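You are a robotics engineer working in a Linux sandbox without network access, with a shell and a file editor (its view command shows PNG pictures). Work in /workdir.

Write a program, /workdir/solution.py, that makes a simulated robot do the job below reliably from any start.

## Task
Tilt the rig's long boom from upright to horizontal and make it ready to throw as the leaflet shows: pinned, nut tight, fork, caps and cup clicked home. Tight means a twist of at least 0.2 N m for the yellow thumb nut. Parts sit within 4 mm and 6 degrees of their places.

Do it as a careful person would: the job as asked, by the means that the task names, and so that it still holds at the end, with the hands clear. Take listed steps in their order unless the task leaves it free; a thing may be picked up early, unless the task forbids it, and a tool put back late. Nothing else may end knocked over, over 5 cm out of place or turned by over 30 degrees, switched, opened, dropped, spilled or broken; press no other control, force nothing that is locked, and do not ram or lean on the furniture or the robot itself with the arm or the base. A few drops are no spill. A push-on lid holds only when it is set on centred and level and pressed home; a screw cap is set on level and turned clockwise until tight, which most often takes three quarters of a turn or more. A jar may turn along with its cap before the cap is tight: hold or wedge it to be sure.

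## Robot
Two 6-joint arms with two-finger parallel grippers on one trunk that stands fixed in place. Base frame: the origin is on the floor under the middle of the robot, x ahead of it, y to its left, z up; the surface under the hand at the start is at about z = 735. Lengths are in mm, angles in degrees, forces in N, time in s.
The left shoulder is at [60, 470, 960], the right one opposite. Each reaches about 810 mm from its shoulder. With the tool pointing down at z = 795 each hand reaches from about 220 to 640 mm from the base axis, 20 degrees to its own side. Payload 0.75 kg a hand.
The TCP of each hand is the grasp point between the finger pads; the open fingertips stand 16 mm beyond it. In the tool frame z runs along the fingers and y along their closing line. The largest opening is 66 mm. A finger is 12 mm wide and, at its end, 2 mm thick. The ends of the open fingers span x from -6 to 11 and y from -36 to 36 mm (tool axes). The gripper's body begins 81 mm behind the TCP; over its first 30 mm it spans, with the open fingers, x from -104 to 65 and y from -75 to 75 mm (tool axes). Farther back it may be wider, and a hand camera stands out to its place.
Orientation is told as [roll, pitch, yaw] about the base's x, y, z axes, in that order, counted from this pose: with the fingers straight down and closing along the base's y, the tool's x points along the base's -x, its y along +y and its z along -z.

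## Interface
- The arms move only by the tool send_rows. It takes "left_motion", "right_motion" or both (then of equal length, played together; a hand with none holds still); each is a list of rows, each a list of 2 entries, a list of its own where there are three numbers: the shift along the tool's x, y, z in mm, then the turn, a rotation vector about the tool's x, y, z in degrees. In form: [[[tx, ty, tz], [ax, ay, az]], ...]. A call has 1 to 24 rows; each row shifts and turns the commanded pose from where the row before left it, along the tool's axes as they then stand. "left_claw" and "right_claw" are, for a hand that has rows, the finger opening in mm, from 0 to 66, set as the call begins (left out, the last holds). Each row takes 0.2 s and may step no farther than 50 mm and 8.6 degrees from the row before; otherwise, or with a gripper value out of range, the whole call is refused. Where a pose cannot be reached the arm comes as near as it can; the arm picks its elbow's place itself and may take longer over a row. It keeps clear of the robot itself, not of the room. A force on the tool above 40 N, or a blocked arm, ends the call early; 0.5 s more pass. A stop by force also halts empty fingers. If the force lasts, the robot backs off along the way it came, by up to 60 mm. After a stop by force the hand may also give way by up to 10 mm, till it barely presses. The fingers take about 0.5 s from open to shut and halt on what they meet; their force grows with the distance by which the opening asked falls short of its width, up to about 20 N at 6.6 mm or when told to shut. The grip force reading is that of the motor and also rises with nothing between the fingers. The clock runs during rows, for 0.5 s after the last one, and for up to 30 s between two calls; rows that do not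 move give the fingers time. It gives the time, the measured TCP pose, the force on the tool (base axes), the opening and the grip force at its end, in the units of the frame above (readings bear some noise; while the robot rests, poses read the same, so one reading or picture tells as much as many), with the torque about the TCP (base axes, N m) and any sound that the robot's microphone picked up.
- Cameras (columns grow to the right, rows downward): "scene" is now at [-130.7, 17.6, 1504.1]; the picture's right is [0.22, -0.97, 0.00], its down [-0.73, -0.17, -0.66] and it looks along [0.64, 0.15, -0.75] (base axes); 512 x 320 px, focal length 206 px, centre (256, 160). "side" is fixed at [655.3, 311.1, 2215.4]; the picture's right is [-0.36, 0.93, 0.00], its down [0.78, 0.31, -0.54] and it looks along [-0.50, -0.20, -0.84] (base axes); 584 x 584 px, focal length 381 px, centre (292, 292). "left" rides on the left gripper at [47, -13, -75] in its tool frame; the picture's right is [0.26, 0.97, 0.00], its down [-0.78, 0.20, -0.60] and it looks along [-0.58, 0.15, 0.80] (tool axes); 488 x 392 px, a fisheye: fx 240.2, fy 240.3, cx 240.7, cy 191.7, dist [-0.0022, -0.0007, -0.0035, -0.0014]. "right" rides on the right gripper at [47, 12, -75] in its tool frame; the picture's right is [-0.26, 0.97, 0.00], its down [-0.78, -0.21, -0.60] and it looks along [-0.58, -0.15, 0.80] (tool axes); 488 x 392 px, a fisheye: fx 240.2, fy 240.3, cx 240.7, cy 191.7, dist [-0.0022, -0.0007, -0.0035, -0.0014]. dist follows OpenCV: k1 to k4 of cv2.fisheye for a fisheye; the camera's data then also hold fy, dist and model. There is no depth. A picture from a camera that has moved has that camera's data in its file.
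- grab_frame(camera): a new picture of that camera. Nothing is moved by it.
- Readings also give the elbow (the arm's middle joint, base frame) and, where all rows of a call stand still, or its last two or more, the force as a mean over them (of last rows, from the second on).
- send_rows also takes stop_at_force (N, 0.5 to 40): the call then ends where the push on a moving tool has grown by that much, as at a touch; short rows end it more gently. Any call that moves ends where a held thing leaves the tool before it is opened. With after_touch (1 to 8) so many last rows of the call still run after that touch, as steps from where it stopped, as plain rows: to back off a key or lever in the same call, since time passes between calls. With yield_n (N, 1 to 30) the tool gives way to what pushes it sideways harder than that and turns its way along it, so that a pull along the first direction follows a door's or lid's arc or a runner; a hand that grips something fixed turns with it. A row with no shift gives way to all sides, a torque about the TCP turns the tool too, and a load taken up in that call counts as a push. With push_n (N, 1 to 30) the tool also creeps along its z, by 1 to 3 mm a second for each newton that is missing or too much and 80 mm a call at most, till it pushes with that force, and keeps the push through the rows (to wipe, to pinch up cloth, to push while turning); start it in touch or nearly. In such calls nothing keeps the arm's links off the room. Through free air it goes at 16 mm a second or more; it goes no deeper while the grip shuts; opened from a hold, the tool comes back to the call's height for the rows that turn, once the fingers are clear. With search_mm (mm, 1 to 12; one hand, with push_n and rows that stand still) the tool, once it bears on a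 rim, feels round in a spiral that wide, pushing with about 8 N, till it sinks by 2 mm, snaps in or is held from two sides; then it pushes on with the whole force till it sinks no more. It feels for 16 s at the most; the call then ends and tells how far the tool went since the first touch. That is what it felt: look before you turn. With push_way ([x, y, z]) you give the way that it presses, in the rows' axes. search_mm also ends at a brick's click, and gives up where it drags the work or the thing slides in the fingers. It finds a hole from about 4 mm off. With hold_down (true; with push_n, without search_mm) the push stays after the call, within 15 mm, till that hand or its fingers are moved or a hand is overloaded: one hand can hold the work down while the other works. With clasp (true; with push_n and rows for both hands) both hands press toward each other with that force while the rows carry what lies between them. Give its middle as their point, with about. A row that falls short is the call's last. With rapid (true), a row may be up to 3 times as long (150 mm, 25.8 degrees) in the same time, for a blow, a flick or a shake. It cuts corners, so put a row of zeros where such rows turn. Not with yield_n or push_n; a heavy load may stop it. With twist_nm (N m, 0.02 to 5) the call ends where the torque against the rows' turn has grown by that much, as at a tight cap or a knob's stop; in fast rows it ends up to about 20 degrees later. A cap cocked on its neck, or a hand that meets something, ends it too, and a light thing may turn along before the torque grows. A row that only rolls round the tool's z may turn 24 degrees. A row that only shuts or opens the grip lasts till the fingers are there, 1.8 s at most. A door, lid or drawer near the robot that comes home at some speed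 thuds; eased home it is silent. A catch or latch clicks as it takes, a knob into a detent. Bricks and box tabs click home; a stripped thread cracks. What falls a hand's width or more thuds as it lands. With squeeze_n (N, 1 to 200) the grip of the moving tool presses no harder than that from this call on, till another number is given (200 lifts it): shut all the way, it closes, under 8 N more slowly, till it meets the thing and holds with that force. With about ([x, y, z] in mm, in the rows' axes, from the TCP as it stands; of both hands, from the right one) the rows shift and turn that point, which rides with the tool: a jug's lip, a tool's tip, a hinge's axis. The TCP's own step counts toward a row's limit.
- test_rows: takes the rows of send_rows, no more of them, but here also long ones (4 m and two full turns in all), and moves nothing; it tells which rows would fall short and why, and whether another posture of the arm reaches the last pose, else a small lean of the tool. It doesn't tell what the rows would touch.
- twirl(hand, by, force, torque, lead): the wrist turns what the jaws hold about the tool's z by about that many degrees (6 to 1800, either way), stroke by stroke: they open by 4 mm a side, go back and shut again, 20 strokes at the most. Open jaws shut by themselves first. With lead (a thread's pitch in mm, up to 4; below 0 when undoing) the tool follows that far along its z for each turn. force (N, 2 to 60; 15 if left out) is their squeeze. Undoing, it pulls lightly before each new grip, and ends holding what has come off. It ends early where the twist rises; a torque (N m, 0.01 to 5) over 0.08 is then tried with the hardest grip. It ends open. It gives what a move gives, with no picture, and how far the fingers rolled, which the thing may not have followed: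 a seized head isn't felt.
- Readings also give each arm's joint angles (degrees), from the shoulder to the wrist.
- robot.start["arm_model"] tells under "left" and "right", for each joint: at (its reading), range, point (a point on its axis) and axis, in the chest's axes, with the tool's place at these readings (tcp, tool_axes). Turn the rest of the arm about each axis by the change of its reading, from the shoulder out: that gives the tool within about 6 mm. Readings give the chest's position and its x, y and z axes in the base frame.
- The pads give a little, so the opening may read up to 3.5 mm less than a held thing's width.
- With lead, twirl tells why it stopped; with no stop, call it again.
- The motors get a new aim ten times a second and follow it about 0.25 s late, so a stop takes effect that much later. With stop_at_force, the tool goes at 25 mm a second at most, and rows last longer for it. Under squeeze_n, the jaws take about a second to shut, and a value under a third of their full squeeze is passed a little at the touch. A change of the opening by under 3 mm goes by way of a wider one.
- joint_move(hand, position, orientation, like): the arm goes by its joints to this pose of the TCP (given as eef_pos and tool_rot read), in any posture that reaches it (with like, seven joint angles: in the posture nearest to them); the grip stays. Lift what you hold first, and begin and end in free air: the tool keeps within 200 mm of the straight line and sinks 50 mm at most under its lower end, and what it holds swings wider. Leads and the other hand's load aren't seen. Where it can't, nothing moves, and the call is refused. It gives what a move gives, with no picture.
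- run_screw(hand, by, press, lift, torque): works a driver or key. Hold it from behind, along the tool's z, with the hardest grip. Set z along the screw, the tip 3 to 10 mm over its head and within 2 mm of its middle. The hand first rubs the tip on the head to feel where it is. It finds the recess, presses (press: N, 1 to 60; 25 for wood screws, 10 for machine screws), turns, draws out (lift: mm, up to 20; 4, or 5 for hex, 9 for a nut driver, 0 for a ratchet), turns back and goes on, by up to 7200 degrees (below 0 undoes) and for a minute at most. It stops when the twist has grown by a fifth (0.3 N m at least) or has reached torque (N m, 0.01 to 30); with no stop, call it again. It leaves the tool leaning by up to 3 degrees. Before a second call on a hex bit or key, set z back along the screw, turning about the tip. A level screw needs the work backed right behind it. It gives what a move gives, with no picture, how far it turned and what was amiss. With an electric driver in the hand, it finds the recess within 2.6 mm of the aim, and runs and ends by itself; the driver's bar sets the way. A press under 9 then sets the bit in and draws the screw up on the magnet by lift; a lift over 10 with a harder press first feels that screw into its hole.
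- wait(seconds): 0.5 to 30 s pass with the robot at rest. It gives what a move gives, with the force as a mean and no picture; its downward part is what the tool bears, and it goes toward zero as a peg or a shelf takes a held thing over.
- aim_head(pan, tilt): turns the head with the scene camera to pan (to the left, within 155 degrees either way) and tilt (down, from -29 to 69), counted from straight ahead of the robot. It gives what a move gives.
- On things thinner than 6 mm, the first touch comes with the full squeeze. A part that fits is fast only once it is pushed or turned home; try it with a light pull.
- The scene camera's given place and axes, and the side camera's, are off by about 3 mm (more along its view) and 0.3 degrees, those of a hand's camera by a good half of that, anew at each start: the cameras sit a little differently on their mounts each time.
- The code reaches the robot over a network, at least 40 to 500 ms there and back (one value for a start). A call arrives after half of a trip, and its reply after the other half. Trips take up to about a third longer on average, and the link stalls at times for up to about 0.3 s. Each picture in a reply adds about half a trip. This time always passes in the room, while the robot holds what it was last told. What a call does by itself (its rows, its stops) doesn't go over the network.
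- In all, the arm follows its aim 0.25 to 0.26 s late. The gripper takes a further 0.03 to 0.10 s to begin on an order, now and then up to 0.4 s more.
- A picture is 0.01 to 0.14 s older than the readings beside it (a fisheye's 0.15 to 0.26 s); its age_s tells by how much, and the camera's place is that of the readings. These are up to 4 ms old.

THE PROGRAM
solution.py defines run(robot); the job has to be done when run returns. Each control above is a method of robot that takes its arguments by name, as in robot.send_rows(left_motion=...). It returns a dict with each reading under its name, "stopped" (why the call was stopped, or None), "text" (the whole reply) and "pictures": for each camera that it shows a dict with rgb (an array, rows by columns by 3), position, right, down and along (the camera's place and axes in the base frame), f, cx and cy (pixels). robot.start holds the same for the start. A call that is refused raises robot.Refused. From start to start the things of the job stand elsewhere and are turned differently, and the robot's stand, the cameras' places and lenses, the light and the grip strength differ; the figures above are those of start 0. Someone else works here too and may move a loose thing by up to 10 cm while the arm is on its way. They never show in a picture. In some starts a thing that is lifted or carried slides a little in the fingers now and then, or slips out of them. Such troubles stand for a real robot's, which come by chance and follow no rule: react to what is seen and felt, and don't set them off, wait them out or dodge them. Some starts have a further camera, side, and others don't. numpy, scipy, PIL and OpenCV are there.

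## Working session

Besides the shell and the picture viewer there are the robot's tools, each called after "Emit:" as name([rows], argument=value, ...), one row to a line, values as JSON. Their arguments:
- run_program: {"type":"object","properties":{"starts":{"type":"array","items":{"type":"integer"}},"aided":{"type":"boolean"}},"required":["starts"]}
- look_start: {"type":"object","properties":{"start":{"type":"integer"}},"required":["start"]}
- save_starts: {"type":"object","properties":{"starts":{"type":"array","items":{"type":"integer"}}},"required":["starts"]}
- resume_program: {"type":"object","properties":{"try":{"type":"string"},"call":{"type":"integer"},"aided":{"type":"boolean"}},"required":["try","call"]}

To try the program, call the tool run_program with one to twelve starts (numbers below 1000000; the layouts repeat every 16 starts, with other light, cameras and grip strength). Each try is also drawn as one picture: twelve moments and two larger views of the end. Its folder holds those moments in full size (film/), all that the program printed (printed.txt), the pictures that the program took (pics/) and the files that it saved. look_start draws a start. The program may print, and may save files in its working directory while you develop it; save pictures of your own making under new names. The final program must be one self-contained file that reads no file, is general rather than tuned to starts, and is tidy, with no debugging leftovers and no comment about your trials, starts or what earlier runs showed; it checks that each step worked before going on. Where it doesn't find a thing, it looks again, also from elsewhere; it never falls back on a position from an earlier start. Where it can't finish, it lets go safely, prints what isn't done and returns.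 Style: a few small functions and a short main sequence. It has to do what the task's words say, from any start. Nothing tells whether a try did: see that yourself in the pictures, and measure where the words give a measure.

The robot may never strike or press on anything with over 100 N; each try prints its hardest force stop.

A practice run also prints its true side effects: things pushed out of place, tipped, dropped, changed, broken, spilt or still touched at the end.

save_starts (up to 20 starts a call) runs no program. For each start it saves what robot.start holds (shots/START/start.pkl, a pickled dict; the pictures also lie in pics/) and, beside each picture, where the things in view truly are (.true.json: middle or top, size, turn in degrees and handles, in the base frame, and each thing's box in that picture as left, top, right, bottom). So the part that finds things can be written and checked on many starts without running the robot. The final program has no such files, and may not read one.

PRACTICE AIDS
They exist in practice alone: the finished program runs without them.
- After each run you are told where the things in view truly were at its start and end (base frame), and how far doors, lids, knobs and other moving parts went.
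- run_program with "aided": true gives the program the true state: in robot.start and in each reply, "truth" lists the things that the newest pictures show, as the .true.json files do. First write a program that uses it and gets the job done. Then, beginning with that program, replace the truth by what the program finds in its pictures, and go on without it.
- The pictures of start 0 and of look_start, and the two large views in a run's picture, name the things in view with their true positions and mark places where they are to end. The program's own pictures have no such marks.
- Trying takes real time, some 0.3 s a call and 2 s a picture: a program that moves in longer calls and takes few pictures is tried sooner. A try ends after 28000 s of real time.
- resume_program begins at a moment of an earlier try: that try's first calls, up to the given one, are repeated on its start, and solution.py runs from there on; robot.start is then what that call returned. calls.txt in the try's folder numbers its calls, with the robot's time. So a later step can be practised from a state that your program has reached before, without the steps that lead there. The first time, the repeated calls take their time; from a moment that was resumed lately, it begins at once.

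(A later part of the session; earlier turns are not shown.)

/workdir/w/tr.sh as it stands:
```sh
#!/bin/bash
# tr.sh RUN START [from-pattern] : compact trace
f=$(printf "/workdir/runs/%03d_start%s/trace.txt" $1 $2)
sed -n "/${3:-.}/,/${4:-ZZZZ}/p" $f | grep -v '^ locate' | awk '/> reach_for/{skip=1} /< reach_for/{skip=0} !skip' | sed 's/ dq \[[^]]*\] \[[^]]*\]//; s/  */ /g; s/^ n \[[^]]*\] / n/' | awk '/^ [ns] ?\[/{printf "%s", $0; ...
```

```bash
cd /workdir; cat w/src/f_see.py; cat w/src/e_world.py
```

```text
from e_world import *


# ---------------------------------------------------------------- finding things in pictures

def table_grid(step):
    x, y = np.mgrid[170:800:step, -750:750:step]
    return np.dstack([x, y, np.full(x.shape, TABLE)])


def find_fixtures(world, view):
    """Find the table's top, the rig, the leaflet and the wooden holder in a picture from the head."""
    grid = table_grid(5)
    wood = sample(view.odd(), view.pixels(grid)) < 0.5
    _, patches, sizes, _ = cv2.connectedComponentsWithStats(cv2.erode(wood.astype(np.uint8), np.ones((3, 3), np.uint8)))
    if len(sizes) < 2 or sizes[1:, 4].max() < 4000:
        return False
    world.zone = ConvexHull(grid[patches == 1 + sizes[1:, 4].argmax()][:, :2]).equations
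    spots = table_grid(10).reshape(-1, 3)
    spots = spots[world.in_zone(spots, 40) & (np.abs(spots[:, 1]) < 450) & (spots[:, 0] < 700)]
    share, rig = sweep(view, [(world.rig.shape, SAME), (world.boom.shape, shift(z=100) @ turn(X * -world.tilt))], spots, range(-90, 91, 6))
    if share < 0.6:
        return False
    world.rig.pose, heading = rig, untwist(rig)[5]
    world.set_boom(world.tilt)
    spots = table_grid(7).reshape(-1, 3)
    spots, local = spots[world.in_zone(spots)], carry(inv(rig), spots[world.in_zone(spots)])
    plain = copy.copy(view)
    plain.smooth = np.dstack([view.odd() * 150 + 50] * 3)
    for thing, picture, where, least in ((world.leaflet, plain, (local[:, 0] > 40) & (np.abs(local[:, 1]) < 400), 0.5),
                                         (world.holder, view, (local[:, 0] < 100) & (np.abs(local[:, 1] + 400) < 170), 0.45)):
        share, T = sweep(picture, [(thing.shape, SAME)], spots[where], heading + np.arange(-40, 41, 4))
        thing.pose = T if share > least else None
    return True


def cover(view, image, body, places):
    """The mean of the image over a body's points, for each place: a point and a turn about the upright."""
    points = body @ np.swapaxes(spin(2, places[:, 3]), 1, 2) + places[:, None, :3]
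    return sample(image, view.pixels(points)).mean(axis=1)


def guesses(world, view, part, seed):
    """Poses in which the part covers the seed, and as much of its colour as it can."""
    rng, found, pixel = np.random.default_rng(0), [], view.pixels(seed)
    image = cv2.GaussianBlur(np.where(view.free, view.tint(part.shape.colour), np.float32(0.5)), (0, 0), 0.8)
    grounds = {world.ground(seed + d) for d in (0, 20 * X, -20 * X, -50 * X, 20 * Y, -20 * Y)}
    for rest, ground in itertools.product(part.rests, grounds):
        body, spins = carry(rest, part.shape.inner), part.round and abs(rest[2, 2]) > 0.9
        yaws = np.zeros(1) if spins else np.arange(0, 360, min(20, 500 / part.shape.size))
        places = view.on_level(pixel, ground + body[:, 2:]) - body @ np.swapaxes(spin(2, yaws), 1, 2)
        places = np.c_[places.reshape(-1, 3), np.repeat(yaws, len(body))]
        for k in peaks(cover(view, image, body, places), places / [40, 40, 1, 60], 1 if spins else 3):
            place = places[k]
            for spread in (4, 2, 1):
                tried = place + rng.normal(size=(60, 4)) * spread * [1, 1, 0, 0 if spins else 50 / part.shape.size]
                scores = cover(view, image, body, tried)
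                place = tried[np.argsort(-scores)[:5]].mean(axis=0)
            T = pose(place[:3]) @ turn(Z * place[3]) @ rest
            if world.ground(carry(T, part.shape.middle)) == ground:
                found.append((scores.max(), T))
    best = max([score for score, _ in found], default=0)
    return [T for score, T in found if score > max(0.75 * best, 0.42)]


def sharpness(view, point):
    """Pixels to the millimetre."""
    return view.focal[0] / np.linalg.norm(point - view.pose[:3, 3])


def judge(view, shape, T, blockers):
    """How well the picture bears out a shape at this pose in colour and edges, how much of it shows, and the edges it explains."""
    local, scale, tint = inv(view.pose) @ T, sharpness(view, carry(T, shape.middle)), view.tint(shape.colour)
    trace, inner = Trace(view, shape, local, blockers, 2), carry(local, shape.inner)
    rim, inner = trace.weight * (trace.kind == 1), inner[view.open_to(inner, blockers)]
    if rim.sum() < 1 or len(inner) < 5:
        return 0.0, 0.0, 0.0
    spill = rim @ sample(tint, [trace.pixels + trace.normal * np.clip(4 * scale, 2, 7)])[0] / rim.sum()
    colour = sample(tint, [view.project(inner)]).mean() - 0.8 * spill
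    colour, share = np.clip(colour / 0.8, 0, 1), trace.share(local)
    return colour * share / 0.75, trace.shown, colour * (share - 0.3) * trace.weight.sum()


def refine(world, view, part, T):
    """The judgement of the pose near this one that best fits the picture's edges, and that pose."""
    middle, back = carry(T, part.shape.middle), inv(view.pose)
    blockers = world.blockers(view.pose, middle, part.shape.size, [part])
    reach = round(np.clip(4 * sharpness(view, middle), 2, 8))
    x = fit([(view, part.shape, lambda x: back @ on_table(T, x), lambda x: blockers)], (4, 4, 8), reaches=(reach, 2))[0]
    return (*judge(view, part.shape, on_table(T, x), blockers), on_table(T, x))


def best_merit(view, point):
    return np.interp(sharpness(view, point), (0, 0.3, 1.2), (0, 0.1, 1))


def sighting(world, view, part, starts):
    """The merit of the best fit from these poses, which is 0 if the picture bears out none, and its pose."""
    fits = [refine(world, view, part, T) for T in starts]
    fits = [(explained * (1 if T[2, 2] > 0.9 else 0.87), quality, shown, T) for quality, shown, explained, T in fits if quality > 0.4 and shown > 0.35
            and world.gap(part.shape, moved(T, 2 * Z), [other for other in world.loose() if other is part or other.merit < CLEAR], 0) > -4]
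    _, quality, shown, T = max(fits, key=lambda one: one[0], default=(0, 0, 0, SAME))
    return min(quality, 1) ** 2 * shown * best_merit(view, T[:3, 3]), T


def seeds(world, view, part):
    """Places on the table where a patch of a part's colour and breadth stands out, the clearest first."""
    grid, blur = table_grid(2) + 7 * Z, 0.17 * min(np.sort(part.shape.high - part.shape.low)[1], 40)
    top = sample(np.pad(view.tint(part.shape.colour) * view.free, 1), view.pixels(grid) + 1)
    patch = cv2.GaussianBlur(top, (0, 0), blur / 1.4) - 0.8 * cv2.GaussianBlur(top, (0, 0), blur * 2.5)
    tops = (patch > 0.15) & (patch == cv2.dilate(patch, np.ones((7, 7), np.uint8)))
    found, back = grid[tops][np.argsort(-patch[tops])], inv(view.pose)
    found = found[world.in_zone(found, -10) & (np.linalg.norm(found - world.rig.pose[:3, 3], axis=1) < world.range)]
    return found[view.open_to(carry(back, found + 3 * unit(view.pose[:3, 3] - found)),
                              [(thing.shape, back @ thing.pose, 1) for thing in world.sure([part])])]


def track(world, view, part, afresh):
    """Whether a part shows where it was. Its pose is bettered, or forgotten if it is plainly gone."""
    middle = part.middle()
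    shown = Trace(view, part.shape, inv(view.pose) @ part.pose, world.blockers(view.pose, middle, part.shape.size, [part]), 0).shown
    if shown < 0.35 or (best_merit(view, middle) * shown < 0.6 * part.merit and not afresh):
        return False
    merit, T = sighting(world, view, part, [part.pose])
    if afresh or merit == 0 or part.merit < 0.5 * best_merit(view, middle) * shown:
        merit, T = sighting(world, view, part, [part.pose] + guesses(world, view, part, middle))
    if merit > 0.7 * part.merit or (merit > CLEAR and (afresh or np.linalg.norm(T[:3, 3] - part.pose[:3, 3]) > 6)):
        part.pose, part.merit = T, merit
    elif merit == 0 and shown > 0.65 and sharpness(view, middle) > 0.6:
        part.lose()
    return merit > 0


def notice(world, view, parts, afresh=None):
    """Bring the places of these loose parts up to date, and look for those that are missing. Returns those that show."""
    shown = [part for part in parts if part.pose is not None and track(world, view, part, part is afresh)]
    for part in sorted(parts, key=lambda part: (part.shape.colour in (BLACK, WHITE, GREY), -part.shape.size, part.merit)):
        if part in shown or part.merit >= CLEAR:
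            continue
        tried = []
        for seed in seeds(world, view, part):
            if len(tried) < 4 and all(np.linalg.norm(seed - other) > 0.6 * part.shape.size for other in tried):
                tried.append(seed)
                merit, T = sighting(world, view, part, guesses(world, view, part, seed))
                if merit > part.merit and not world.taken(part, T):
                    part.pose, part.merit = T, merit
                    shown.append(part)
                if part.merit > 0.5 * best_merit(view, seed):
                    break
    return shown


def locate(world, arm):
    """Correct the arm's errors, and the boom's tilt, by what its camera shows of the rig."""
    view, guess = arm.view, arm.view.pose
    places = {world.rig: lambda x: world.rig.pose, world.boom: lambda x: world.boom_at(world.tilt + x[6])}

    def terms(camera):
        def term(thing):
            near = world.sure([thing, world.leaflet, world.stand])
            return view, thing.shape, lambda x: inv(camera(x)) @ places[thing](x), lambda x: [
                (other.shape, inv(camera(x)) @ other.pose, 1.0) for other in near]
        return [term(thing) for thing in places]

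    def search(spread):
        far = np.linalg.norm(world.rig.middle() - guess[:3, 3])
        limit = 2 * np.sqrt(np.trace(spread[3:, 3:]) + np.trace(spread[:3, :3]) / (far * RAD) ** 2)
        local = [inv(guess) @ thing.pose for thing in places]
        traces = [Trace(view, thing.shape, T, reach=0) for thing, T in zip(places, local)]
        if sum(trace.weight.sum() for trace in traces) < 40:
            return []
        turns = swings(view, traces, local, min(limit, 8), 4 if limit > 4 else 1) if limit > 2 else []
        return [(np.r_[0, 0, 0, swing, 0], (8, 5, 3, 2)) for swing in turns] + [(np.zeros(7), (6, 3, 2))]

    amount, (change,) = arm.learn(lambda error: arm.tool(error=error) @ arm.lens(error), terms, search, [0.3])
    world.set_boom(world.tilt + change)
    arm.sightings += amount > 150
    arm.aimed()
    return amount


def look(world, arm, parts=(), afresh=None):
    """Take a picture with the hand's camera and learn from it. Returns those of the loose parts that show."""
    view = arm.photo()
    locate(world, arm)
    return notice(world, view, parts, afresh)


def outlook(world, arm, a, points):
    """How sharply the camera would show each point from this posture."""
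    view = copy.copy(arm.view)
    view.pose = arm.tool(a) @ arm.lens()
    back, rays = inv(view.pose), view.pose[:3, 3] - points
    far = np.linalg.norm(rays, axis=1)
    seen = view.open_to(carry(back, points + 6 * unit(rays)), [(thing.shape, back @ thing.pose, 0) for thing in world.known() if thing.fixed])
    return seen * view.focal[0] / far * np.clip(rays[:, 2] / far / 0.6, 0.2, 1)


def vantage(world, arm, points, weights, distance):
    """A posture, well clear of everything, from which the camera shows the most of these points, and its worth."""
    rng, n = world.rng, 500
    targets = points[rng.choice(len(points), n, p=weights / weights.sum())]
    heading = np.arctan2(*(targets - arm.shoulder)[:, 1::-1].T) / RAD + rng.normal(size=n) * 35
    R = spin(2, heading) @ spin(1, -rng.uniform(-15, 45, n)) @ DOWN @ spin(2, rng.normal(size=n) * 35)
    sight = unit(np.c_[rng.uniform(-0.45, 0.45, n), rng.uniform(-0.65, -0.1, n), np.ones(n)]) * distance * rng.uniform(0.8, 1.6, (n, 1))
    T = np.tile(np.eye(4), (n, 1, 1))
    T[:, :3, :3], T[:, :3, 3] = R, targets - np.einsum("nij,nj->ni", R, carry(arm.lens(), sight))
    postures = arm.angles(T)
    postures = postures[(strain(postures) < 2) & (T[:, 2, 3] > world.ceiling() + 50)][:130]
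    marks = carry(world.rig.pose, world.rig.shape.points[::25])
    worths = []
    for a in postures:
        sharp = np.minimum(outlook(world, arm, a, np.vstack([points, marks])) * distance / arm.view.focal[0], 1)
        worth = sharp[:len(points)] ** 2 @ weights / weights.sum() * (0.6 + 0.4 * min(2 * sharp[len(points):].mean(), 1))
        worths.append(worth * np.exp(-0.1 * strain(a) - np.linalg.norm(a - arm.a) / 700))
    for k in np.argsort(worths)[::-1]:
        if world.room(arm, postures[k], 66, enough=40) >= 35:
            return postures[k], worths[k]
    return None, 0.0


def go(world, arm, goal, claw=None):
    """Take the arm through free air to a posture, after the other arm has made way."""
    for other in world.arms:
        if other is not arm and other.body.pose is None:
            park(world, other)
    travel(world, arm, goal, claw)


def travel(world, arm, goal, claw=None):
    path = route(world, arm, goal, max(arm.opening, claw or 0))
    arm.move(path, 25 if arm.held else 36, claw=claw)
    if arm.adrift:
        arm.anchor()


def park(world, arm):
    if np.abs(arm.a - arm.home).max() > 6:
        travel(world, arm, arm.home)


def inspect(world, points, arms):
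    """Look at these points from the best place that one of these arms reaches. Returns that arm."""
    goal, worth, arm = max([(*vantage(world, arm, points, np.ones(len(points)), 230), arm) for arm in arms], key=lambda one: one[1])
    if worth > 0:
        go(world, arm, goal, 66)
    look(world, arm, world.loose())
    return arm


def survey(world, parts, near=None, merit=CLEAR, looks=12):
    """Look round the table, first near this place, till these parts have shown clearly."""
    if all(part.merit >= merit for part in parts):
        return
    points = table_grid(30).reshape(-1, 3) + 12 * Z
    points = points[world.in_zone(points, 5) & (np.linalg.norm(points - world.rig.pose[:3, 3], axis=1) < world.range)]
    points = points[[world.gap(SPECK, pose(point), world.loose(), 0) >= 0 for point in points]]
    unseen = np.exp(-np.linalg.norm(points - (world.rig.middle() if near is None else near), axis=1) / (400 if near is None else 100))
    for _ in range(looks):
        missing = [part for part in parts if part.merit < merit]
        if not missing:
            return
        hints = np.array([part.middle() for part in missing if part.pose is not None]).reshape(-1, 3)
        weights = np.r_[unseen / unseen.sum() * (len(missing) - len(hints) + 0.1), np.ones(len(hints))]
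        choices = [(*vantage(world, arm, np.vstack([points, hints]), weights, 230), arm) for arm in world.arms if not arm.held]
        goal, worth, arm = max(choices, key=lambda one: one[1] * (1 if np.abs(one[2].a - one[2].home).max() < 6 else 1.3))
        if worth > 0:
            go(world, arm, goal, 66)
            look(world, arm, world.loose())
            unseen *= 1 - 0.9 * np.minimum(outlook(world, arm, arm.a, points) / 0.8, 1) ** 2


def begin(robot):
    """Clear the head's view, find the rig and the parts, and let each arm learn its errors."""
    world = World([Arm(robot, side) for side in ("left", "right")])
    for arm in world.arms:
        arm.learn_mount()
        arm.anchor()
        T = arm.tool()
        arm.follow([arm.angles(pose((240, T[1, 3] - 60 * arm.sign, max(T[2, 3], 1010)), T[:3, :3])), arm.home])
    for pan, tilt in ((0, 52), (12, 46), (-12, 58)):
        robot.aim_head(pan=pan, tilt=tilt)
        view = View(robot.grab_frame(camera="scene")["pictures"]["scene"])
        if find_fixtures(world, view):
            break
    else:
        raise Trouble("the rig is not to be seen")
    notice(world, view, world.parts)
    for arm, _ in itertools.product(world.arms, range(5)):
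        if arm.sightings < 2:
            inspect(world, carry(world.rig.pose, world.rig.shape.points[::12]), [arm])
    survey(world, world.parts)
    return world
from d_arm import *


# ---------------------------------------------------------------- what stands on the table

CLEAR = 0.15  # the merit of a clear sighting
CLICKING = ("fork", "cap", "cup")
PLAY = (-0.15, 1.05)  # the tilts between which the pinned boom can swing
PEG = (0, -135.5, 10.1)  # the foot of the cup's peg on the extension
THREAD = 6.5  # how far the nut screws down


class World:
    """The rig, its surroundings and the parts, as far as they have been found."""

    def __init__(self, arms):
        self.rig, self.boom = Thing("rig", rig_shape()), boom()
        self.holder, self.leaflet = Thing("holder", holder_shape()), Thing("leaflet", leaflet_shape())
        self.stand = Thing("stand", Shape().box((120, 185), (-700, 700), (760, 835), drawn=False))
        self.stand.pose = SAME
        self.parts = kit()
        self.things = self.parts + [self.boom, self.rig, self.holder, self.leaflet, self.stand] + [arm.body for arm in arms]
        self.arms, self.rng = arms, np.random.default_rng(0)
        self.tilt, self.zone, self.range, self.tight, self.silent = 55.0, None, 590.0, False, 0

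    def set_boom(self, tilt):
        tilt = np.clip(tilt, *PLAY) if self.parts[1].fixed else tilt
        for part in self.parts[2:]:
            if part.fixed:
                part.pose = self.boom_at(tilt) @ inv(self.boom.pose) @ part.pose
        self.tilt, self.boom.pose = tilt, self.boom_at(tilt)

    def boom_at(self, tilt):
        return self.rig.pose @ shift(z=100) @ turn(X * -tilt)

    def seat(self, part):
        """A part's pose on the rig, the way it goes in, and how far it goes from first touch to home."""
        fork, _, extension, _, _, cup = self.parts[:6]
        k = sum(other.fixed for other in self.parts if other.name == part.name and other is not part)
        host, place, length = {
            "fork": (self.rig, (0, -100, 11), 11), "pin": (fork, (-26.4, 0, 100.4), 40), "extension": (self.boom, (0, -148, 5.9), 18.4),
            "cap": (self.boom, (0, -148 - 36 * k, 16), 8.3), "cup": (extension, PEG, 7.9), "ball": (cup, (0, 0, 40.6), 10),
            "disc": (self.boom, (0, 65, 9 + 11.9 * k), 48.2 - 11.9 * k), "nut": (self.boom, (0, 65, 44.7 + THREAD), 12.5 - THREAD)}[part.name]
        return host.pose @ pose(place), host.pose[:3, :3] @ (X if part.name == "pin" else -Z), length

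    def foreseen(self, part):
        """The world as it will be when this part's turn comes."""
        later, earlier = copy.copy(self), self.parts[:self.parts.index(part)]
        later.things = [copy.copy(thing) if thing is self.boom or thing in earlier else thing for thing in self.things]
        *later.parts, later.boom = later.things[:len(self.parts) + 1]
        later.set_boom(0)
        for other in later.parts[:len(earlier)]:
            if not other.fixed:
                other.pose, other.fixed = later.seat(other)[0], True
        return later

    def known(self, but=()):
        held = [arm.held for arm in self.arms]
        return [thing for thing in self.things if thing.pose is not None and thing not in but and thing not in held]

    def sure(self, but=()):
        return [thing for thing in self.known(but) if thing.fixed or thing.merit > 0.02]

    def taken(self, part, T):
        """Whether another part of its kind is at this pose already."""
        return any(other.name == part.name and np.linalg.norm(other.middle() - carry(T, part.shape.middle)) < part.shape.size
                   for other in self.known([part]))

    def loose(self):
        return [part for part in self.parts if not part.fixed and all(part is not arm.held for arm in self.arms)]

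    def unsnapped(self):
        """How many of the parts on the rig that click home have not been heard to, or have been heard to pop out."""
        heard = sum(arm.snaps - arm.pops for arm in self.arms)
        return sum(part.fixed and part.name in CLICKING for part in self.parts) - heard - self.silent

    def ceiling(self):
        """How high the table counts: as high as the fork while that has not been seen clearly."""
        return TABLE + max([0] + [100 for part in self.loose() if part.name == "fork" and part.merit < CLEAR])

    def blockers(self, camera, point, size, but=()):
        """The things that may hide what lies within size of a point, with their poses in the camera's frame."""
        eye, back = camera[:3, 3], inv(camera)
        sight = np.linspace(eye, point, 30)
        spare = size + np.linalg.norm(point - eye) / 58
        return [(thing.shape, back @ thing.pose, -0.3) for thing in self.sure(but)
                if thing.shape.gap(carry(inv(thing.pose), sight)).min() < spare]

    def gap(self, shape, T, but=(), enough=25.0, table=True):
        """How far a shape at pose T is from the table and the things on it."""
        least, middle = min(enough, (shape.points @ T[2, :3]).min() + T[2, 3] - TABLE if table else enough), carry(T, shape.middle)
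        for thing in self.known(but):
            if np.linalg.norm(thing.middle() - middle) < shape.size + thing.shape.size + least:
                least = min(least, apart(shape, thing.shape, inv(T) @ thing.pose, max(least, 0)))
        return least

    def room(self, arm, a, opening, but=(), enough=25.0, table=True):
        """How far the arm at this posture, with what it holds, is from everything else."""
        T, joints, hand = arm.tool(a), chain(arm.shoulder, a)[1], hand_shape(arm.sign, round(opening))
        least = self.gap(hand, T, but, enough, False)
        if table:
            least = min(least, (hand.points @ T[2, :3]).min() + T[2, 3] - self.ceiling())
        if arm.held and arm.held not in but:
            least = self.gap(arm.held.shape, T @ arm.in_hand, but, least, table)
        fore = np.linspace(joints[2], joints[3], 10)
        tall = [thing.shape.gap(carry(inv(thing.pose), fore)).min() - 38 for thing in self.known(but) if thing.shape.size > 100]
        return min([least] + tall)

    def ground(self, point):
        """The height of what bears a thing at this place."""
        on = [thing.shape.gap(carry(inv(thing.pose), [[*point[:2], TABLE + 4]]))[0] < 0
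              for thing in (self.rig, self.holder) if thing.pose is not None]
        return TABLE + 8 * any(on)

    def in_zone(self, points, margin=0.0):
        """Which points lie over the working part of the table."""
        return (points[..., :2] @ self.zone[:, :2].T + self.zone[:, 2]).max(axis=-1) < -margin


def clear(world, arm, path, opening, margin, grace):
    """Whether the arm keeps this margin along a path; for some stations near its ends, what the ends leave."""
    ends = [min(margin, world.room(arm, a, opening) - 2) for a in (path[0], path[-1])]
    stations = []
    for a, b in zip(path, path[1:]):
        stations += list(np.linspace(a, b, int(np.abs(b - a) @ [9, 9, 7, 3, 4, 2] / 16) + 2)[1:])
    for k in np.random.default_rng(0).permutation(len(stations)):
        need = min(margin, ends[0] + 2 * max(k - grace, 0), ends[1] + 2 * max(len(stations) - 1 - k - grace, 0))
        if world.room(arm, stations[k], opening, enough=need + 1) < need:
            return False
    return True


def route(world, arm, goal, opening):
    """Postures that lead to the goal through free air."""
    rng, start = np.random.default_rng(1), arm.a
    raised = [[a] + [arm.angles(moved(T, d)) for d in (Z * 50, Z * 110, Z * 180, (-70, 0, 50), (-110, 0, 130), -50 * T[:3, 2])]
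              for a, T in ((start, arm.tool()), (goal, arm.tool(goal)))]
    paths = [[start, a, b, goal] for a in raised[0] for b in raised[1]]
    for _ in range(150):
        a, b = (ends[rng.integers(7)] for ends in raised)
        paths.append([start, a, a + (b - a) * rng.random(6) + rng.normal(size=6) * [12, 14, 14, 15, 15, 15] - [0, 15, 0, 0, 0, 0], b, goal])
    paths = [np.array(path) for path in paths if np.all(np.isfinite(strain(np.array([a for a in path if a is not start]))))]
    paths.sort(key=lambda path: np.sum(np.linalg.norm(np.diff(path, axis=0) * [2, 2, 2, 1, 1, 0.7], axis=1)))
    for (margin, grace), path in itertools.product(((24, 0), (24, 7), (12, 7), (5, 12)), paths):
        path = path[np.r_[True, np.abs(np.diff(path, axis=0)).max(axis=1) > 0]]
        if len(path) > 1 and clear(world, arm, path, opening, margin, grace):
            return path[1:]
    raise Trouble(f"no free way for the {arm.side} arm")
```

```bash
cd /workdir/w; W=200 ./tr.sh 29 38 '##### mount nut' | head -80; tail -5 ../runs/029_start38/printed.txt
```

```text
##### mount nut
pick nut left [ 7. 0. 19. -0. -165. -0.] [-32. 41. 91. -9. 61. -25.]
< reach_for None 21s
 mv [ 0. -0. 30.] miss [-2.9 -0.2 -4.6] F [7.4, -3.8, -3.7] o 24.6
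 mv [101.2 -75.8 141.2] miss [-2.7 -1.2 3.5] F [-12.1, 6.5, -2.0] o 24.6
look left 3.0s [ -30. 40. 57. -17. 79. -100.] 
 feel 80 [-0.1 0.2 0.4 -0.8 -2. -0.2] 12/571 13/566 
 mv [-3. -0.7 5.7] miss [-1.4 1.1 -0.5] F [12.9, -7.4, 0.7] o 24.6
 mv [ -1.4 0.9 -12.5] miss [-0.9 0.3 -3.1] F [11.6, -7.9, 1.5] o 24.6
look left 2.8s [-29. 38. 61. -19. 75. -98.] 
 feel 81 [ 0. 0.3 0.6 -1.3 -1.7 -0.4] 12/519 13/523 
 glide 7.5 [ -0.5 0.1 -19. ] rot [ 0.5 -0.3 0.1]
 n[ -0.4 -0.3 -16.3] 1 n[ -0. -0.5 -13.8] 0 n[ -0.1 -0.4 -11.1] 1 n[ 0.4 -0.8 -8.5] 0 n[-0.4 -0.4 -8.2] 1 n[-0.2 -0.3 -6.8] 1 n[ 0.9 -0.5 -3.6] 0 n[ 0.8 -0.2 -3.3] 1 n[ 0.5 0.3 -1.6] 1 n[ 0.6 0.2 -0.9
 glide -> True
 glide 0.8 [ 0. -0. -0.9] rot [-0.6 -0.6 -0.1]
 glide -> True
< lead_in True 17s
 relax [ 0.8 -0.2 3.4] [-11.3, 6.0, -2.8] o 24.6
 mv [ 2. 15. 42.4] miss [-1.7 0.7 0.9] F [-0.7, 0.5, -4.4] o 36.7
look left 82 2.5s [-28. 35. 60. -19. 77. -98.] 
 refit nut [-0.1 -0.4 -1.2 0.7 -0. 0. ] 0.62 1.00 11
== end True t 1304 call 648 tilt 1.0
##### tighten
 mv [ -8.2 -18. -25.1] miss [-3. 1. -2.5] F [-11.5, 8.9, -2.5] o 41.9
look left 83 2.4s [ -36. 44. 47. -1. 87. -150.] 
 mv [ -3. 1.1 -13.6] miss [-1.5 2.4 0.1] F [14.3, -10.0, 1.4] o 41.9
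 mv [-1.4 2.2 -8.9] miss [-1.2 1.9 -2.5] F [12.8, -8.9, 1.6] o 41.9
 glide 0 [-1.2 1.8 -9.5] rot [-0.2 -0.6 -0.2]
 n[-0.7 0.5 -5.5] -0 n[ 0.3 -0.5 -2.9] 0 n[-0.3 -0.1 -2.1] 1 n[-0.2 -0.1 -1.2] 0 n[ 0.2 -0.5 1. ] -0
 glide -> True
 relax [ 2.1 -1.1 6.6] [-12.1, 9.1, -1.1] o 24.2
 wring 0.03 lag 0.3 j6 -144 o 24.2 [-1.3, 0.6, 1.1]
 glide 1.5 [ 0. -0.1 -4.5] rot [0. 0. 0.]
 n[-0.1 -0.1 -4.3] 10
 glide -> False
 relax [ 3. -1.8 8.6] [-2.5, 0.4, 0.3] o 24.2
 mv [-0.5 1.1 25. ] miss [-2.5 1.5 -2.5] F [-1.0, 1.3, -4.9] o 40.1
 mv [ -7.9 3.3 -14.1] miss [-3. 0.2 -0.8] F [0.8, 0.4, 0.8] o 42.3
look left 84 5.8s [ -36. 44. 47. -1. 87. -149.] 
 mv [-2.1 -0.5 -5.7] miss [ 1.8 -1.2 -0.5] F [14.3, -9.9, 1.9] o 42.3
 mv [ 1.7 -1.4 -9.5] miss [ 0.6 0.6 -5.7] F [1.0, 0.6, 2.4] o 42.3
 glide 0 [ 0.6 0.4 -12.7] rot [-0.3 -0.7 -0.3]
 n[ 0.3 0.2 -9.4] 3 n[-0.1 -0.3 -6.4] 4 n[-1.3 -1.3 -3.5] 5 n[-0.3 -2.2 -0.2] 4 n[-0.8 -0.8 -1. ] -1 n[-0.7 -0.5 -1. ] 3 n[0.2 0. 1.7] 2
 glide -> True
 relax [ 0.1 0.1 -0.1] [3.1, -2.2, -0.4] o 21.6
 wring 0.18 lag 0.7 j6 -124 o 21.5 [7.9, -7.6, -4.9]
 glide 1.5 [-0. 0. 1.2] rot [0. 0. 0.]
 glide -> True
 relax [ 0. -0.1 0.2] [-8.4, 5.8, -9.2] o 21.3
 mv [-0.5 0.3 25. ] miss [ 1.7 -1.2 3.9] F [-0.3, 1.2, -4.5] o 37.4
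 mv [-2.6 -6.4 6. ] miss [ 3. -0.4 -1.3] F [13.2, -10.3, 1.0] o 42.4
look left 85 3.4s [ -36. 43. 49. -1. 87. -149.] 
 mv [ 3.4 -0.6 -8. ] miss [ 0.5 -0.4 0.2] F [10.7, -7.2, 10.5] o 42.7
 HEARD left ['heard: thud'] None 42.1
 mv [ 0.6 -0.6 -8.8] miss [ 1.5 -1.6 -1.1] F [2.1, -0.9, 3.6] o 42.1 heard: thud
 glide 0 [ 1.5 -1.7 -8.1] rot [-0. 0.1 -0.4]
 n[ 2.7 -0. -1.1] 0
 HEARD left ['heard: thud'] None 42.1
 n[ 0.2 1.7 -3. ] -2 heard: thud n[ 0.2 1.7 -2.9] 2 n[ 0.3 0.5 -1.2] 3 n[0.2 0.5 0.4] 3
 glide -> True
 relax [-0.2 -0. 0.2] [-0.6, 0.7, -2.0] o 7.5
 mv [ 0.5 0.6 45. ] miss [ 1.4 -0.6 7.1] F [-13.1, 9.9, -3.2] o 37.3
 TROUBLE the nut is not between the fingers
look left 86 3.4s [ -36. 44. 46. -1. 90. -149.] 
 refit nut [-0.2 -0.8 -0.4 1.6 -0.1 -0. ] 0.00 1.00 -0
 TROUBLE the nut is not on the rig
!!! Mishap: the nut is not on the rig.
== end False t 1444 call 720 tilt 1.0
##### mount nut
 mv [ -90.3 -118.3 -77.5] miss [ 2.8 0.5 -0.7] F [1.0, -1.7, 3.2] o 66.0
look left 87 3.6s [-56. 37. 77. 17. 48. -31.] bal* 0.54:175
 mv [-35.3 184.1 27.5] miss [-2.3 5.4 -5.1] F [7.1, -7.5, -2.0] o 66.0
look left 88 3.4s [-40. 17. 101. -0. 61. -8.] bal 0.54:175
 mv [ 67.6 52. -21.9] miss [ 7. -5.6 5.7] F [-6.8, 4.5, 1.7] o 66.0
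look left 89 3.4s [-29. 23. 97. 1. 59. -24.] bal 0.54:175
 mv [ 32.9 -287.8 65.3] miss [ 2.2 -2.7 5.5] F [-9.0, 10.8, -1.3] o 66.0
look left 90 5.6s [-52. 48. 43. 5. 65. -30.] bal 0.54:175
 mv [-161.3 96.2 -21. ] miss [-0.2 2.7 0.6] F [6.6, -9.9, -1.6] o 66.0
look left 91 3.6s [-57. 28. 80. -4. 74. -38.] bal 0.54:175
 mv [207. -9.6 25.7] miss [ 1.6 -0.9 2. ] F [-9.2, 7.5, -0.1] o 66.0
Mishap: the nut is not to be seen.
Mishap: the nut is not to be seen.
Mishap: the nut is not to be seen.
Mishap: the nut is not to be seen.
Not done: fit the nut, tighten the nut, fit the ball.
```

```bash
cd /workdir/w; python ov.py 29 38 3 1.0 81-86; cat src/d_arm.py
```

```text
from c_vision import *


# ---------------------------------------------------------------- the arms

LOW, HIGH = np.array([-120, -100, 17, -166, 13, -166]), np.array([120, 67, 168, 166, 122, 166])
STIFFNESS = np.array([43, 265, 227, 10, 37, 10.4])
STICK = np.array([0.12, 1.1, 0.45, 0.15, 0.18, 0.15])  # how far a joint's command leads before it moves
UPPER, CRANK, FORE, HAND = 300.0, 59.55, 300.0, 199.7
DOWN = np.diag([-1.0, 1.0, -1.0])
# The spread of an arm's errors: joint offsets, its base, the camera's mount, and what is left at one posture.
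ERRORS = np.array([0.5, 0.5, 0.5, 2.4, 2, 2.6, 7, 7, 4, 0.35, 0.35, 1, 1.5, 1.5, 2.5, 0.18, 0.18, 0.18, 0.5, 0.5, 0.5, 0.15, 0.15, 0.15])


def spin(k, angles):
    """Turns about axis k, one for each angle."""
    c, s = np.cos(np.asarray(angles) * RAD), np.sin(np.asarray(angles) * RAD)
    R, i, j = np.zeros(c.shape + (3, 3)), (k + 1) % 3, (k + 2) % 3
    R[..., k, k], R[..., i, i], R[..., j, j], R[..., j, i], R[..., i, j] = 1, c, c, s, -s
    return R


def chain(shoulder, a):
    """The tool's pose at these joint angles, and a point on each joint's axis with its direction."""
    about_z, about_y = spin(2, a), spin(1, a)
    upper = about_z[0] @ about_y[1]
    fore = upper @ about_y[2] @ about_z[3]
    R = fore @ about_y[4] @ about_z[5]
    elbow = shoulder + upper @ (CRANK, 0, UPPER)
    wrist = elbow + fore[:, 2] * FORE
    return (pose(wrist + R[:, 2] * HAND, R), np.array([shoulder, shoulder, elbow, wrist, wrist, wrist]),
            np.array([Z, upper[:, 1], upper[:, 1], fore[:, 2], fore[:, 1], R[:, 2]]))


def solve(shoulder, T):
    """The joint angles for one tool pose or many, elbow up and wrist unflipped; nan beyond the reach."""
    w = T[..., :3, 3] - T[..., :3, 2] * HAND - shoulder
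    out, upper, crank = np.hypot(w[..., 0], w[..., 1]), np.hypot(UPPER, CRANK), np.arctan2(CRANK, UPPER)
    cosine = (out ** 2 + w[..., 2] ** 2 - upper ** 2 - FORE ** 2) / (2 * upper * FORE)
    bend = np.arccos(np.where(np.abs(cosine) < 1, cosine, np.nan))
    lift = np.arctan2(out, w[..., 2]) - np.arctan2(FORE * np.sin(bend), upper + FORE * np.cos(bend))
    waist = np.arctan2(w[..., 1], w[..., 0])
    M = np.swapaxes(spin(2, waist / RAD) @ spin(1, (lift + bend) / RAD), -1, -2) @ T[..., :3, :3]
    return np.stack([waist, lift - crank, bend + crank, np.arctan2(M[..., 1, 2], M[..., 0, 2]),
                     np.arccos(np.clip(M[..., 2, 2], -1, 1)), np.arctan2(M[..., 2, 1], -M[..., 2, 0])], axis=-1) / RAD


def strain(a):
    """How awkward postures are; infinite outside the joints' ranges."""
    over = np.maximum([0, 0, 56, 0, 35, 0] - a, 0) * [0, 0, 1 / 16, 0, 1 / 14, 0]
    over += np.maximum(np.abs(a) - [80, 60, 150, 70, 110, 130], 0) / [30, 30, 20, 80, 20, 40]
    return np.where(np.all((a > LOW) & (a < HIGH), axis=-1), np.sum(over ** 2, axis=-1), np.inf)


class Trouble(Exception):
    """A step did not go as it should."""


class Arm:
    """An arm with its camera. It learns how its readings differ from the truth, and makes up for its joints' friction."""

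    def __init__(self, robot, side):
        self.robot, self.side, self.sign = robot, side, -1 if side == "left" else 1
        self.shoulder = np.array([60, -470.0 * self.sign, 960])
        self.error, self.doubt = np.zeros(24), np.diag(ERRORS ** 2)
        self.way, self.trim, self.load = np.zeros(6), np.zeros((3, 6)), 0.0
        self.a = self.command = solve(self.shoulder, self.reported(robot.start))
        self.held, self.hold, self.in_hand, self.gripped = None, None, None, None
        self.sightings, self.snaps, self.pops, self.stops, self.adrift = 0, 0, 0, 0, True
        self.body = Thing("hand", hand_shape(self.sign, 0))
        self.read(robot.start)
        self.view = View(robot.start["pictures"][side])
        self.mount = inv(self.reported(robot.start)) @ self.view.pose
        self.home = solve(self.shoulder, pose((270, -500 * self.sign, 1010), DOWN))

    def reported(self, reply):
        turned = Rotation.from_euler("xyz", reply[self.side + "_tool_rot"], degrees=True)
        return pose(reply[self.side + "_eef_pos"], turned.as_matrix() @ DOWN)

    def read(self, reply):
        self.reply, self.opening = reply, reply[self.side + "_opening"]
        heard = " ".join(line for line in reply["text"].splitlines() if line.startswith("heard"))
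        self.snaps, self.pops = self.snaps + heard.count("snap"), self.pops + heard.count("pop")
        a, kept = solve(self.shoulder, self.reported(reply)), np.ones(24)
        kept[18:] = np.exp(-np.linalg.norm(a - self.a) / 40)
        self.a, self.error = a, self.error * kept
        self.doubt = self.doubt * np.outer(kept, kept) + np.diag((1 - kept ** 2) * ERRORS ** 2)

    def call(self, control, **options):
        try:
            self.read(getattr(self.robot, control)(**options))
        except self.robot.Refused as refusal:
            raise Trouble(f"the {self.side} arm refused: {refusal}") from refusal

    def base(self, error):
        return shift(450, 0, TABLE) @ twist(error[6:12]) @ shift(-450, 0, -TABLE)

    def tool(self, a=None, error=None):
        """Where the tool truly is at these readings."""
        a, error = self.a if a is None else a, self.error if error is None else error
        return self.base(error) @ chain(self.shoulder, a + error[:6])[0] @ twist(error[18:])

    def lens(self, error=None):
        """The camera's pose in the tool's frame."""
        return self.mount @ twist((self.error if error is None else error)[12:18])

    def angles(self, T):
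        """The readings at which the tool truly has this pose, or these poses."""
        return solve(self.shoulder, inv(self.base(self.error)) @ T @ inv(twist(self.error[18:]))) - self.error[:6]

    def learn(self, camera, terms, search, extra=()):
        """Fit the pose camera(error), and further unknowns with these spreads, to a picture; take the result into the errors.

        terms(pose) gives the fit's terms and search(spread) its starts. Returns the amount of edges found and the further unknowns.
        """
        guess = camera(self.error)
        H = slope(lambda error: small_twist(inv(guess) @ camera(error)), self.error)
        spread = H @ self.doubt @ H.T
        weight = np.linalg.inv(block_diag(spread, *np.square(extra)))
        fits = [fit(terms(lambda x: guess @ twist(x)), weight, start, reaches) for start, reaches in search(spread)]
        x, told, share, amount = max(fits, key=lambda f: f[2] * f[3] - 0.5 * f[0] @ weight @ f[0], default=(0, 0, 0, 0))
        if share < 0.5 or amount < 40 or x @ weight @ x > 60:
            return 0.0, np.zeros(len(extra))
        gain = self.doubt @ H.T @ weight[:6, :6]
        self.error = self.error + gain @ x[:6]
        self.doubt = self.doubt - gain @ (spread - np.linalg.inv(told + weight)[:6, :6]) @ gain.T
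        for _ in range(2):
            self.error = self.error + np.diag(ERRORS ** 2) @ H.T @ np.linalg.solve(
                H @ np.diag(ERRORS ** 2) @ H.T, small_twist(inv(camera(self.error)) @ guess @ twist(x)))
        return share * amount, x[6:]

    def learn_mount(self):
        """Find by the fingers' edges how the camera sits on the hand."""
        edges = finger_edges(self.opening)
        self.learn(self.lens, lambda lens: [(self.view, edges, lambda x: inv(lens(x)), lambda x: [])],
                   lambda spread: [(np.zeros(6), (14, 8, 5, 3, 2))])
        self.aimed()

    def photo(self):
        """A picture taken at rest."""
        for _ in range(5):
            before = self.a
            self.call("wait", seconds=0.5)
            if np.abs(self.a - before).max() < 0.15:
                break
        self.view = View(self.robot.grab_frame(camera=self.side)["pictures"][self.side])
        return self.aimed()

    def aimed(self):
        """The last picture, with the camera's pose and the hand's parts as they are now believed."""
        self.view.pose, back = self.tool() @ self.lens(), inv(self.lens())
        self.view.fingers = [(finger_shape(round(self.opening)), back, 1.0)]
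        if self.held:
            self.view.fingers.append((self.held.shape, back @ self.in_hand, 1.0))
        return self.view

    def bend(self, a, force):
        """How far the joints give under a force at the fingertips."""
        T, points, axes = chain(self.shoulder, a)
        return np.cross(axes, carry(T, (PAD, 0, 12)) - points) @ force / 1000 / STIFFNESS / RAD

    def lead(self, a, force=(0, 0, 0)):
        """How far the command must lie ahead of the joints to carry the arm, overcome friction and push with this force."""
        T, points, axes = chain(self.shoulder, a)
        elbow, wrist, tip = (np.vstack([points[2:4], T[:3, 3]]) - self.shoulder) @ np.cross(axes[1], Z) / 1000
        sag = self.bend(a, np.add(force, Z * 9.81 * self.load)) + [0, -2.05 * (0.89 * elbow + 0.75 * wrist + 0.35 * tip), -0.35, 0, 0, 0]
        friction = np.array([0.15, 0.36 + 0.5 * abs(sag[1]), 0.42, 0.12, 0.18, 0.15])
        return sag + self.way * friction + self.trim[self.way.astype(int), range(6)]

    def rows(self, commands):
        """Rows that lead through these commands, and the command after each row."""
        rows, reached, last = [], [], self.command
        for command in commands:
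            step = untwist(inv(chain(self.shoulder, last)[0]) @ chain(self.shoulder, command)[0])
            parts = int(max(np.linalg.norm(step[:3]) / 46, np.linalg.norm(step[3:]) / 8.2)) + 1
            for a in np.linspace(last, command, parts + 1)[1:]:
                step = untwist(inv(chain(self.shoulder, last)[0]) @ chain(self.shoulder, a)[0]).round(4)
                rows.append([step[:3].tolist(), step[3:].tolist()])
                reached.append(last := a)
        return rows, reached

    def send(self, commands, claw=None, **options):
        rows, reached = self.rows(commands)
        if claw is not None:
            options[self.side + "_claw"] = float(claw)
        for first in range(0, len(rows), 24):
            self.call("send_rows", **{self.side + "_motion": rows[first:first + 24]}, **options)
            self.command = reached[first:first + 24][-1]
            if self.reply["stopped"] or "out of reach" in self.reply["text"]:
                self.command, self.adrift, self.stops = self.a, True, self.stops + 1
                raise Trouble(f"the {self.side} arm stopped: {self.reply['stopped'] or 'out of reach'}")

    def follow(self, path, step=40.0, rest=0, **options):
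        """Move through these postures, by at most step a row."""
        stations, ways, path = [], [], [self.a] + list(path)
        if np.isnan(path).any():
            raise Trouble(f"the {self.side} arm does not reach")
        for a, b in zip(path, path[1:]):
            self.way = np.where(np.abs(b - a) > 0.025, np.sign(b - a), self.way)
            move = untwist(inv(self.tool(a)) @ self.tool(b))
            parts = int(max(np.linalg.norm(move[:3]), 5.2 * np.linalg.norm(move[3:]), 4 * np.abs(b - a).max()) / step) + 1
            stations += list(np.linspace(a, b, parts + 1)[1 if stations else 0:])
            ways += [self.way] * (len(stations) - len(ways))
        commands = []
        for a, self.way in zip(stations, ways):
            commands.append(a + self.lead(a))
        self.send(commands + commands[-1:] * rest, **options)

    def line(self, T, spacing=12.0):
        """Postures along the straight line to this pose."""
        now = self.tool()
        move = untwist(inv(now) @ T)
        shares = np.linspace(0, 1, int(np.linalg.norm(move[:3]) / spacing) + 2)[1:]
        path = self.angles(np.array([now @ twist(move * share) for share in shares]))
        if not np.all((path > LOW - 5) & (path < HIGH + 5)):
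            raise Trouble(f"the {self.side} arm does not reach")
        return path

    def miss(self, T, point):
        """By how much a point of the tool has still to move for the tool to have this pose."""
        return carry(T, point) - carry(self.tool(), point)

    def anchor(self):
        """In free air, give the arm a command that is known exactly."""
        a, T = self.a, chain(self.shoulder, self.a)[0]
        turned = Rotation.from_matrix(T[:3, :3] @ DOWN).as_euler("xyz", degrees=True)
        self.call("joint_move", hand=self.side, position=T[:3, 3].tolist(), orientation=turned.tolist(), like=self.reply[self.side + "_joint angles"])
        self.command, self.adrift = a, False

    def move(self, path, step=10.0, **options):
        """Follow a path in free air, and learn from where the joints come to rest."""
        start = self.a
        self.follow(path, step, rest=2, **options)
        slot, driven = (self.way.astype(int), range(6)), (path[-1] - start) * self.way > 0.3
        self.trim[slot] = np.clip(self.trim[slot] + 0.6 * driven * (path[-1] - self.a) * (not self.adrift), -1.5, 1.5)

    def nudge(self, point, d, way, wound):
        """Shift the command, without turning it, so that a point of the tool moves by d, above all across the way.

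        wound tells how much of its lead each joint has taken up, from -1 to 1; its new value is returned.
        """
        (T, points, axes), aim, before = chain(self.shoulder, self.a), chain(self.shoulder, self.command)[0], self.a
        lever, rate = np.cross(axes, carry(T, point) - points) * RAD, slope(lambda t: solve(self.shoulder, moved(aim, t)), np.zeros(3))
        best, rng = d, np.random.default_rng(0)
        for spread in (3, 1, 0.3):
            tried = np.vstack([best, best + rng.normal(size=(400, 3)) * spread])
            lead = wound * STICK + tried @ rate.T
            off = (lead - np.clip(lead, -STICK, STICK)) @ lever - d
            off -= 0.6 * np.outer(off @ way, way)
            best = tried[(np.sum(off ** 2, 1) + 0.01 * np.sum((tried - d) ** 2, 1)).argmin()]
        self.send([solve(self.shoulder, moved(aim, best))] * 2)
        went = self.a - before
        return np.where(np.abs(went) > 0.2, np.sign(went), np.clip(wound + (rate @ best - went) / STICK, -1, 1))

    def borne(self):
        """How hard the tool is pushed upward, friction in the joints included."""
        return self.reply[self.side + "_wrist_force"][2] + 9.81 * self.load

    def glide(self, T, point, way, stages, most=7.0):
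        """Slide a point of the tool along its line to pose T, or till something clicks. Returns False if it is held back with the most force allowed.

        A stage tells how far short of T it ends, how near the line the point must be by then, and the longest step.
        """
        slack, waits, wound, snaps = 0.0, 0, 0.9 * self.way, self.snaps
        for short, within, pace in stages:
            while self.snaps == snaps:
                miss = self.miss(T, point)
                ahead, aside = miss @ way - short, miss - way * (miss @ way)
                off, free = np.linalg.norm(aside), slack < max(most - 1, 6) and self.borne() < max(most - 2.5, 4.5)
                waiting = off > within + 0.3 * max(ahead, 0) and ahead > -1.5 and free and waits < 8
                if ahead < 0.5 and not waiting:
                    break
                if slack > (1.2 if self.borne() > most else 2 * most):
                    return False
                waits += waiting
                step = 0.3 if waiting else np.clip(0.6 * ahead, 1.5, pace)
                wound = self.nudge(point, way * step + aside * 0.8 * free * min(1, 3 / max(off, 0.1)), way, wound)
                gained = (miss - self.miss(T, point)) @ way
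                slack = 0.0 if gained > max(0.6 * step, 0.3) else max(slack + step - max(gained, 0), 0)
        return True

    def press(self, way):
        """Push straight along this way, harder and harder, till something clicks. Returns whether it did.

        The shoulder and the elbow stick most, so they are urged on by as much as they fall behind the line.
        """
        start, snaps, urge = self.tool(), self.snaps, np.zeros(6)
        onward = self.angles(moved(start, way)) - self.a
        self.way = np.where(np.abs(onward) > 0.015, np.sign(onward), self.way)
        for force in np.r_[2.5:13:1.3, 13, 13]:
            a = self.angles(moved(start, way * (0.3 - self.miss(start, PADS[:3, 3]) @ way)))
            urge = np.clip(urge + (a - self.a) * self.way * [0, 0.9, 0.5, 0, 0, 0], 0, 1.5)
            self.send([a + self.lead(a, force * way) + urge * self.way] * 2)
            if self.snaps > snaps:
                return True
        return False

    def relax(self, force=(0, 0, 0)):
        """Stop pushing on what the tool touches, or push with only this force."""
        self.way = np.zeros(6)
        aim = self.a + self.lead(self.a, force)
        self.send([(self.command + aim) / 2, aim, aim])

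    def seek(self, way):
        """Feel round on a rim for the hole in it. Returns whether the held thing sank into that."""
        along = way @ chain(self.shoulder, self.command)[0][:3, :3]
        self.call("send_rows", **{self.side + "_motion": [[[0, 0, 0], [0, 0, 0]]] * 2}, push_n=3, push_way=along.tolist(), search_mm=4)
        self.command, self.adrift = self.a, True
        return self.reply["stopped"] is not None

    def withdraw(self, d):
        self.follow(self.line(moved(self.tool(), d)), 8, rest=2)

    def wring(self):
        """Wind the wrist on in small steps for as long as the held thing resists. Returns the greatest twist, in N m."""
        twists = []
        while len(twists) < 2 or (max(twists) > 0.12 and len(twists) < 9):
            self.send([self.command + [0, 0, 0, 0, 0, 3]] * 2)
            twists.append(-np.dot(self.reply[self.side + "_wrist_torque"], self.tool()[:3, 2]))
        return max(twists)

    def lost_hold(self):
        return self.opening < self.held.holds[1][self.hold] - 5
```

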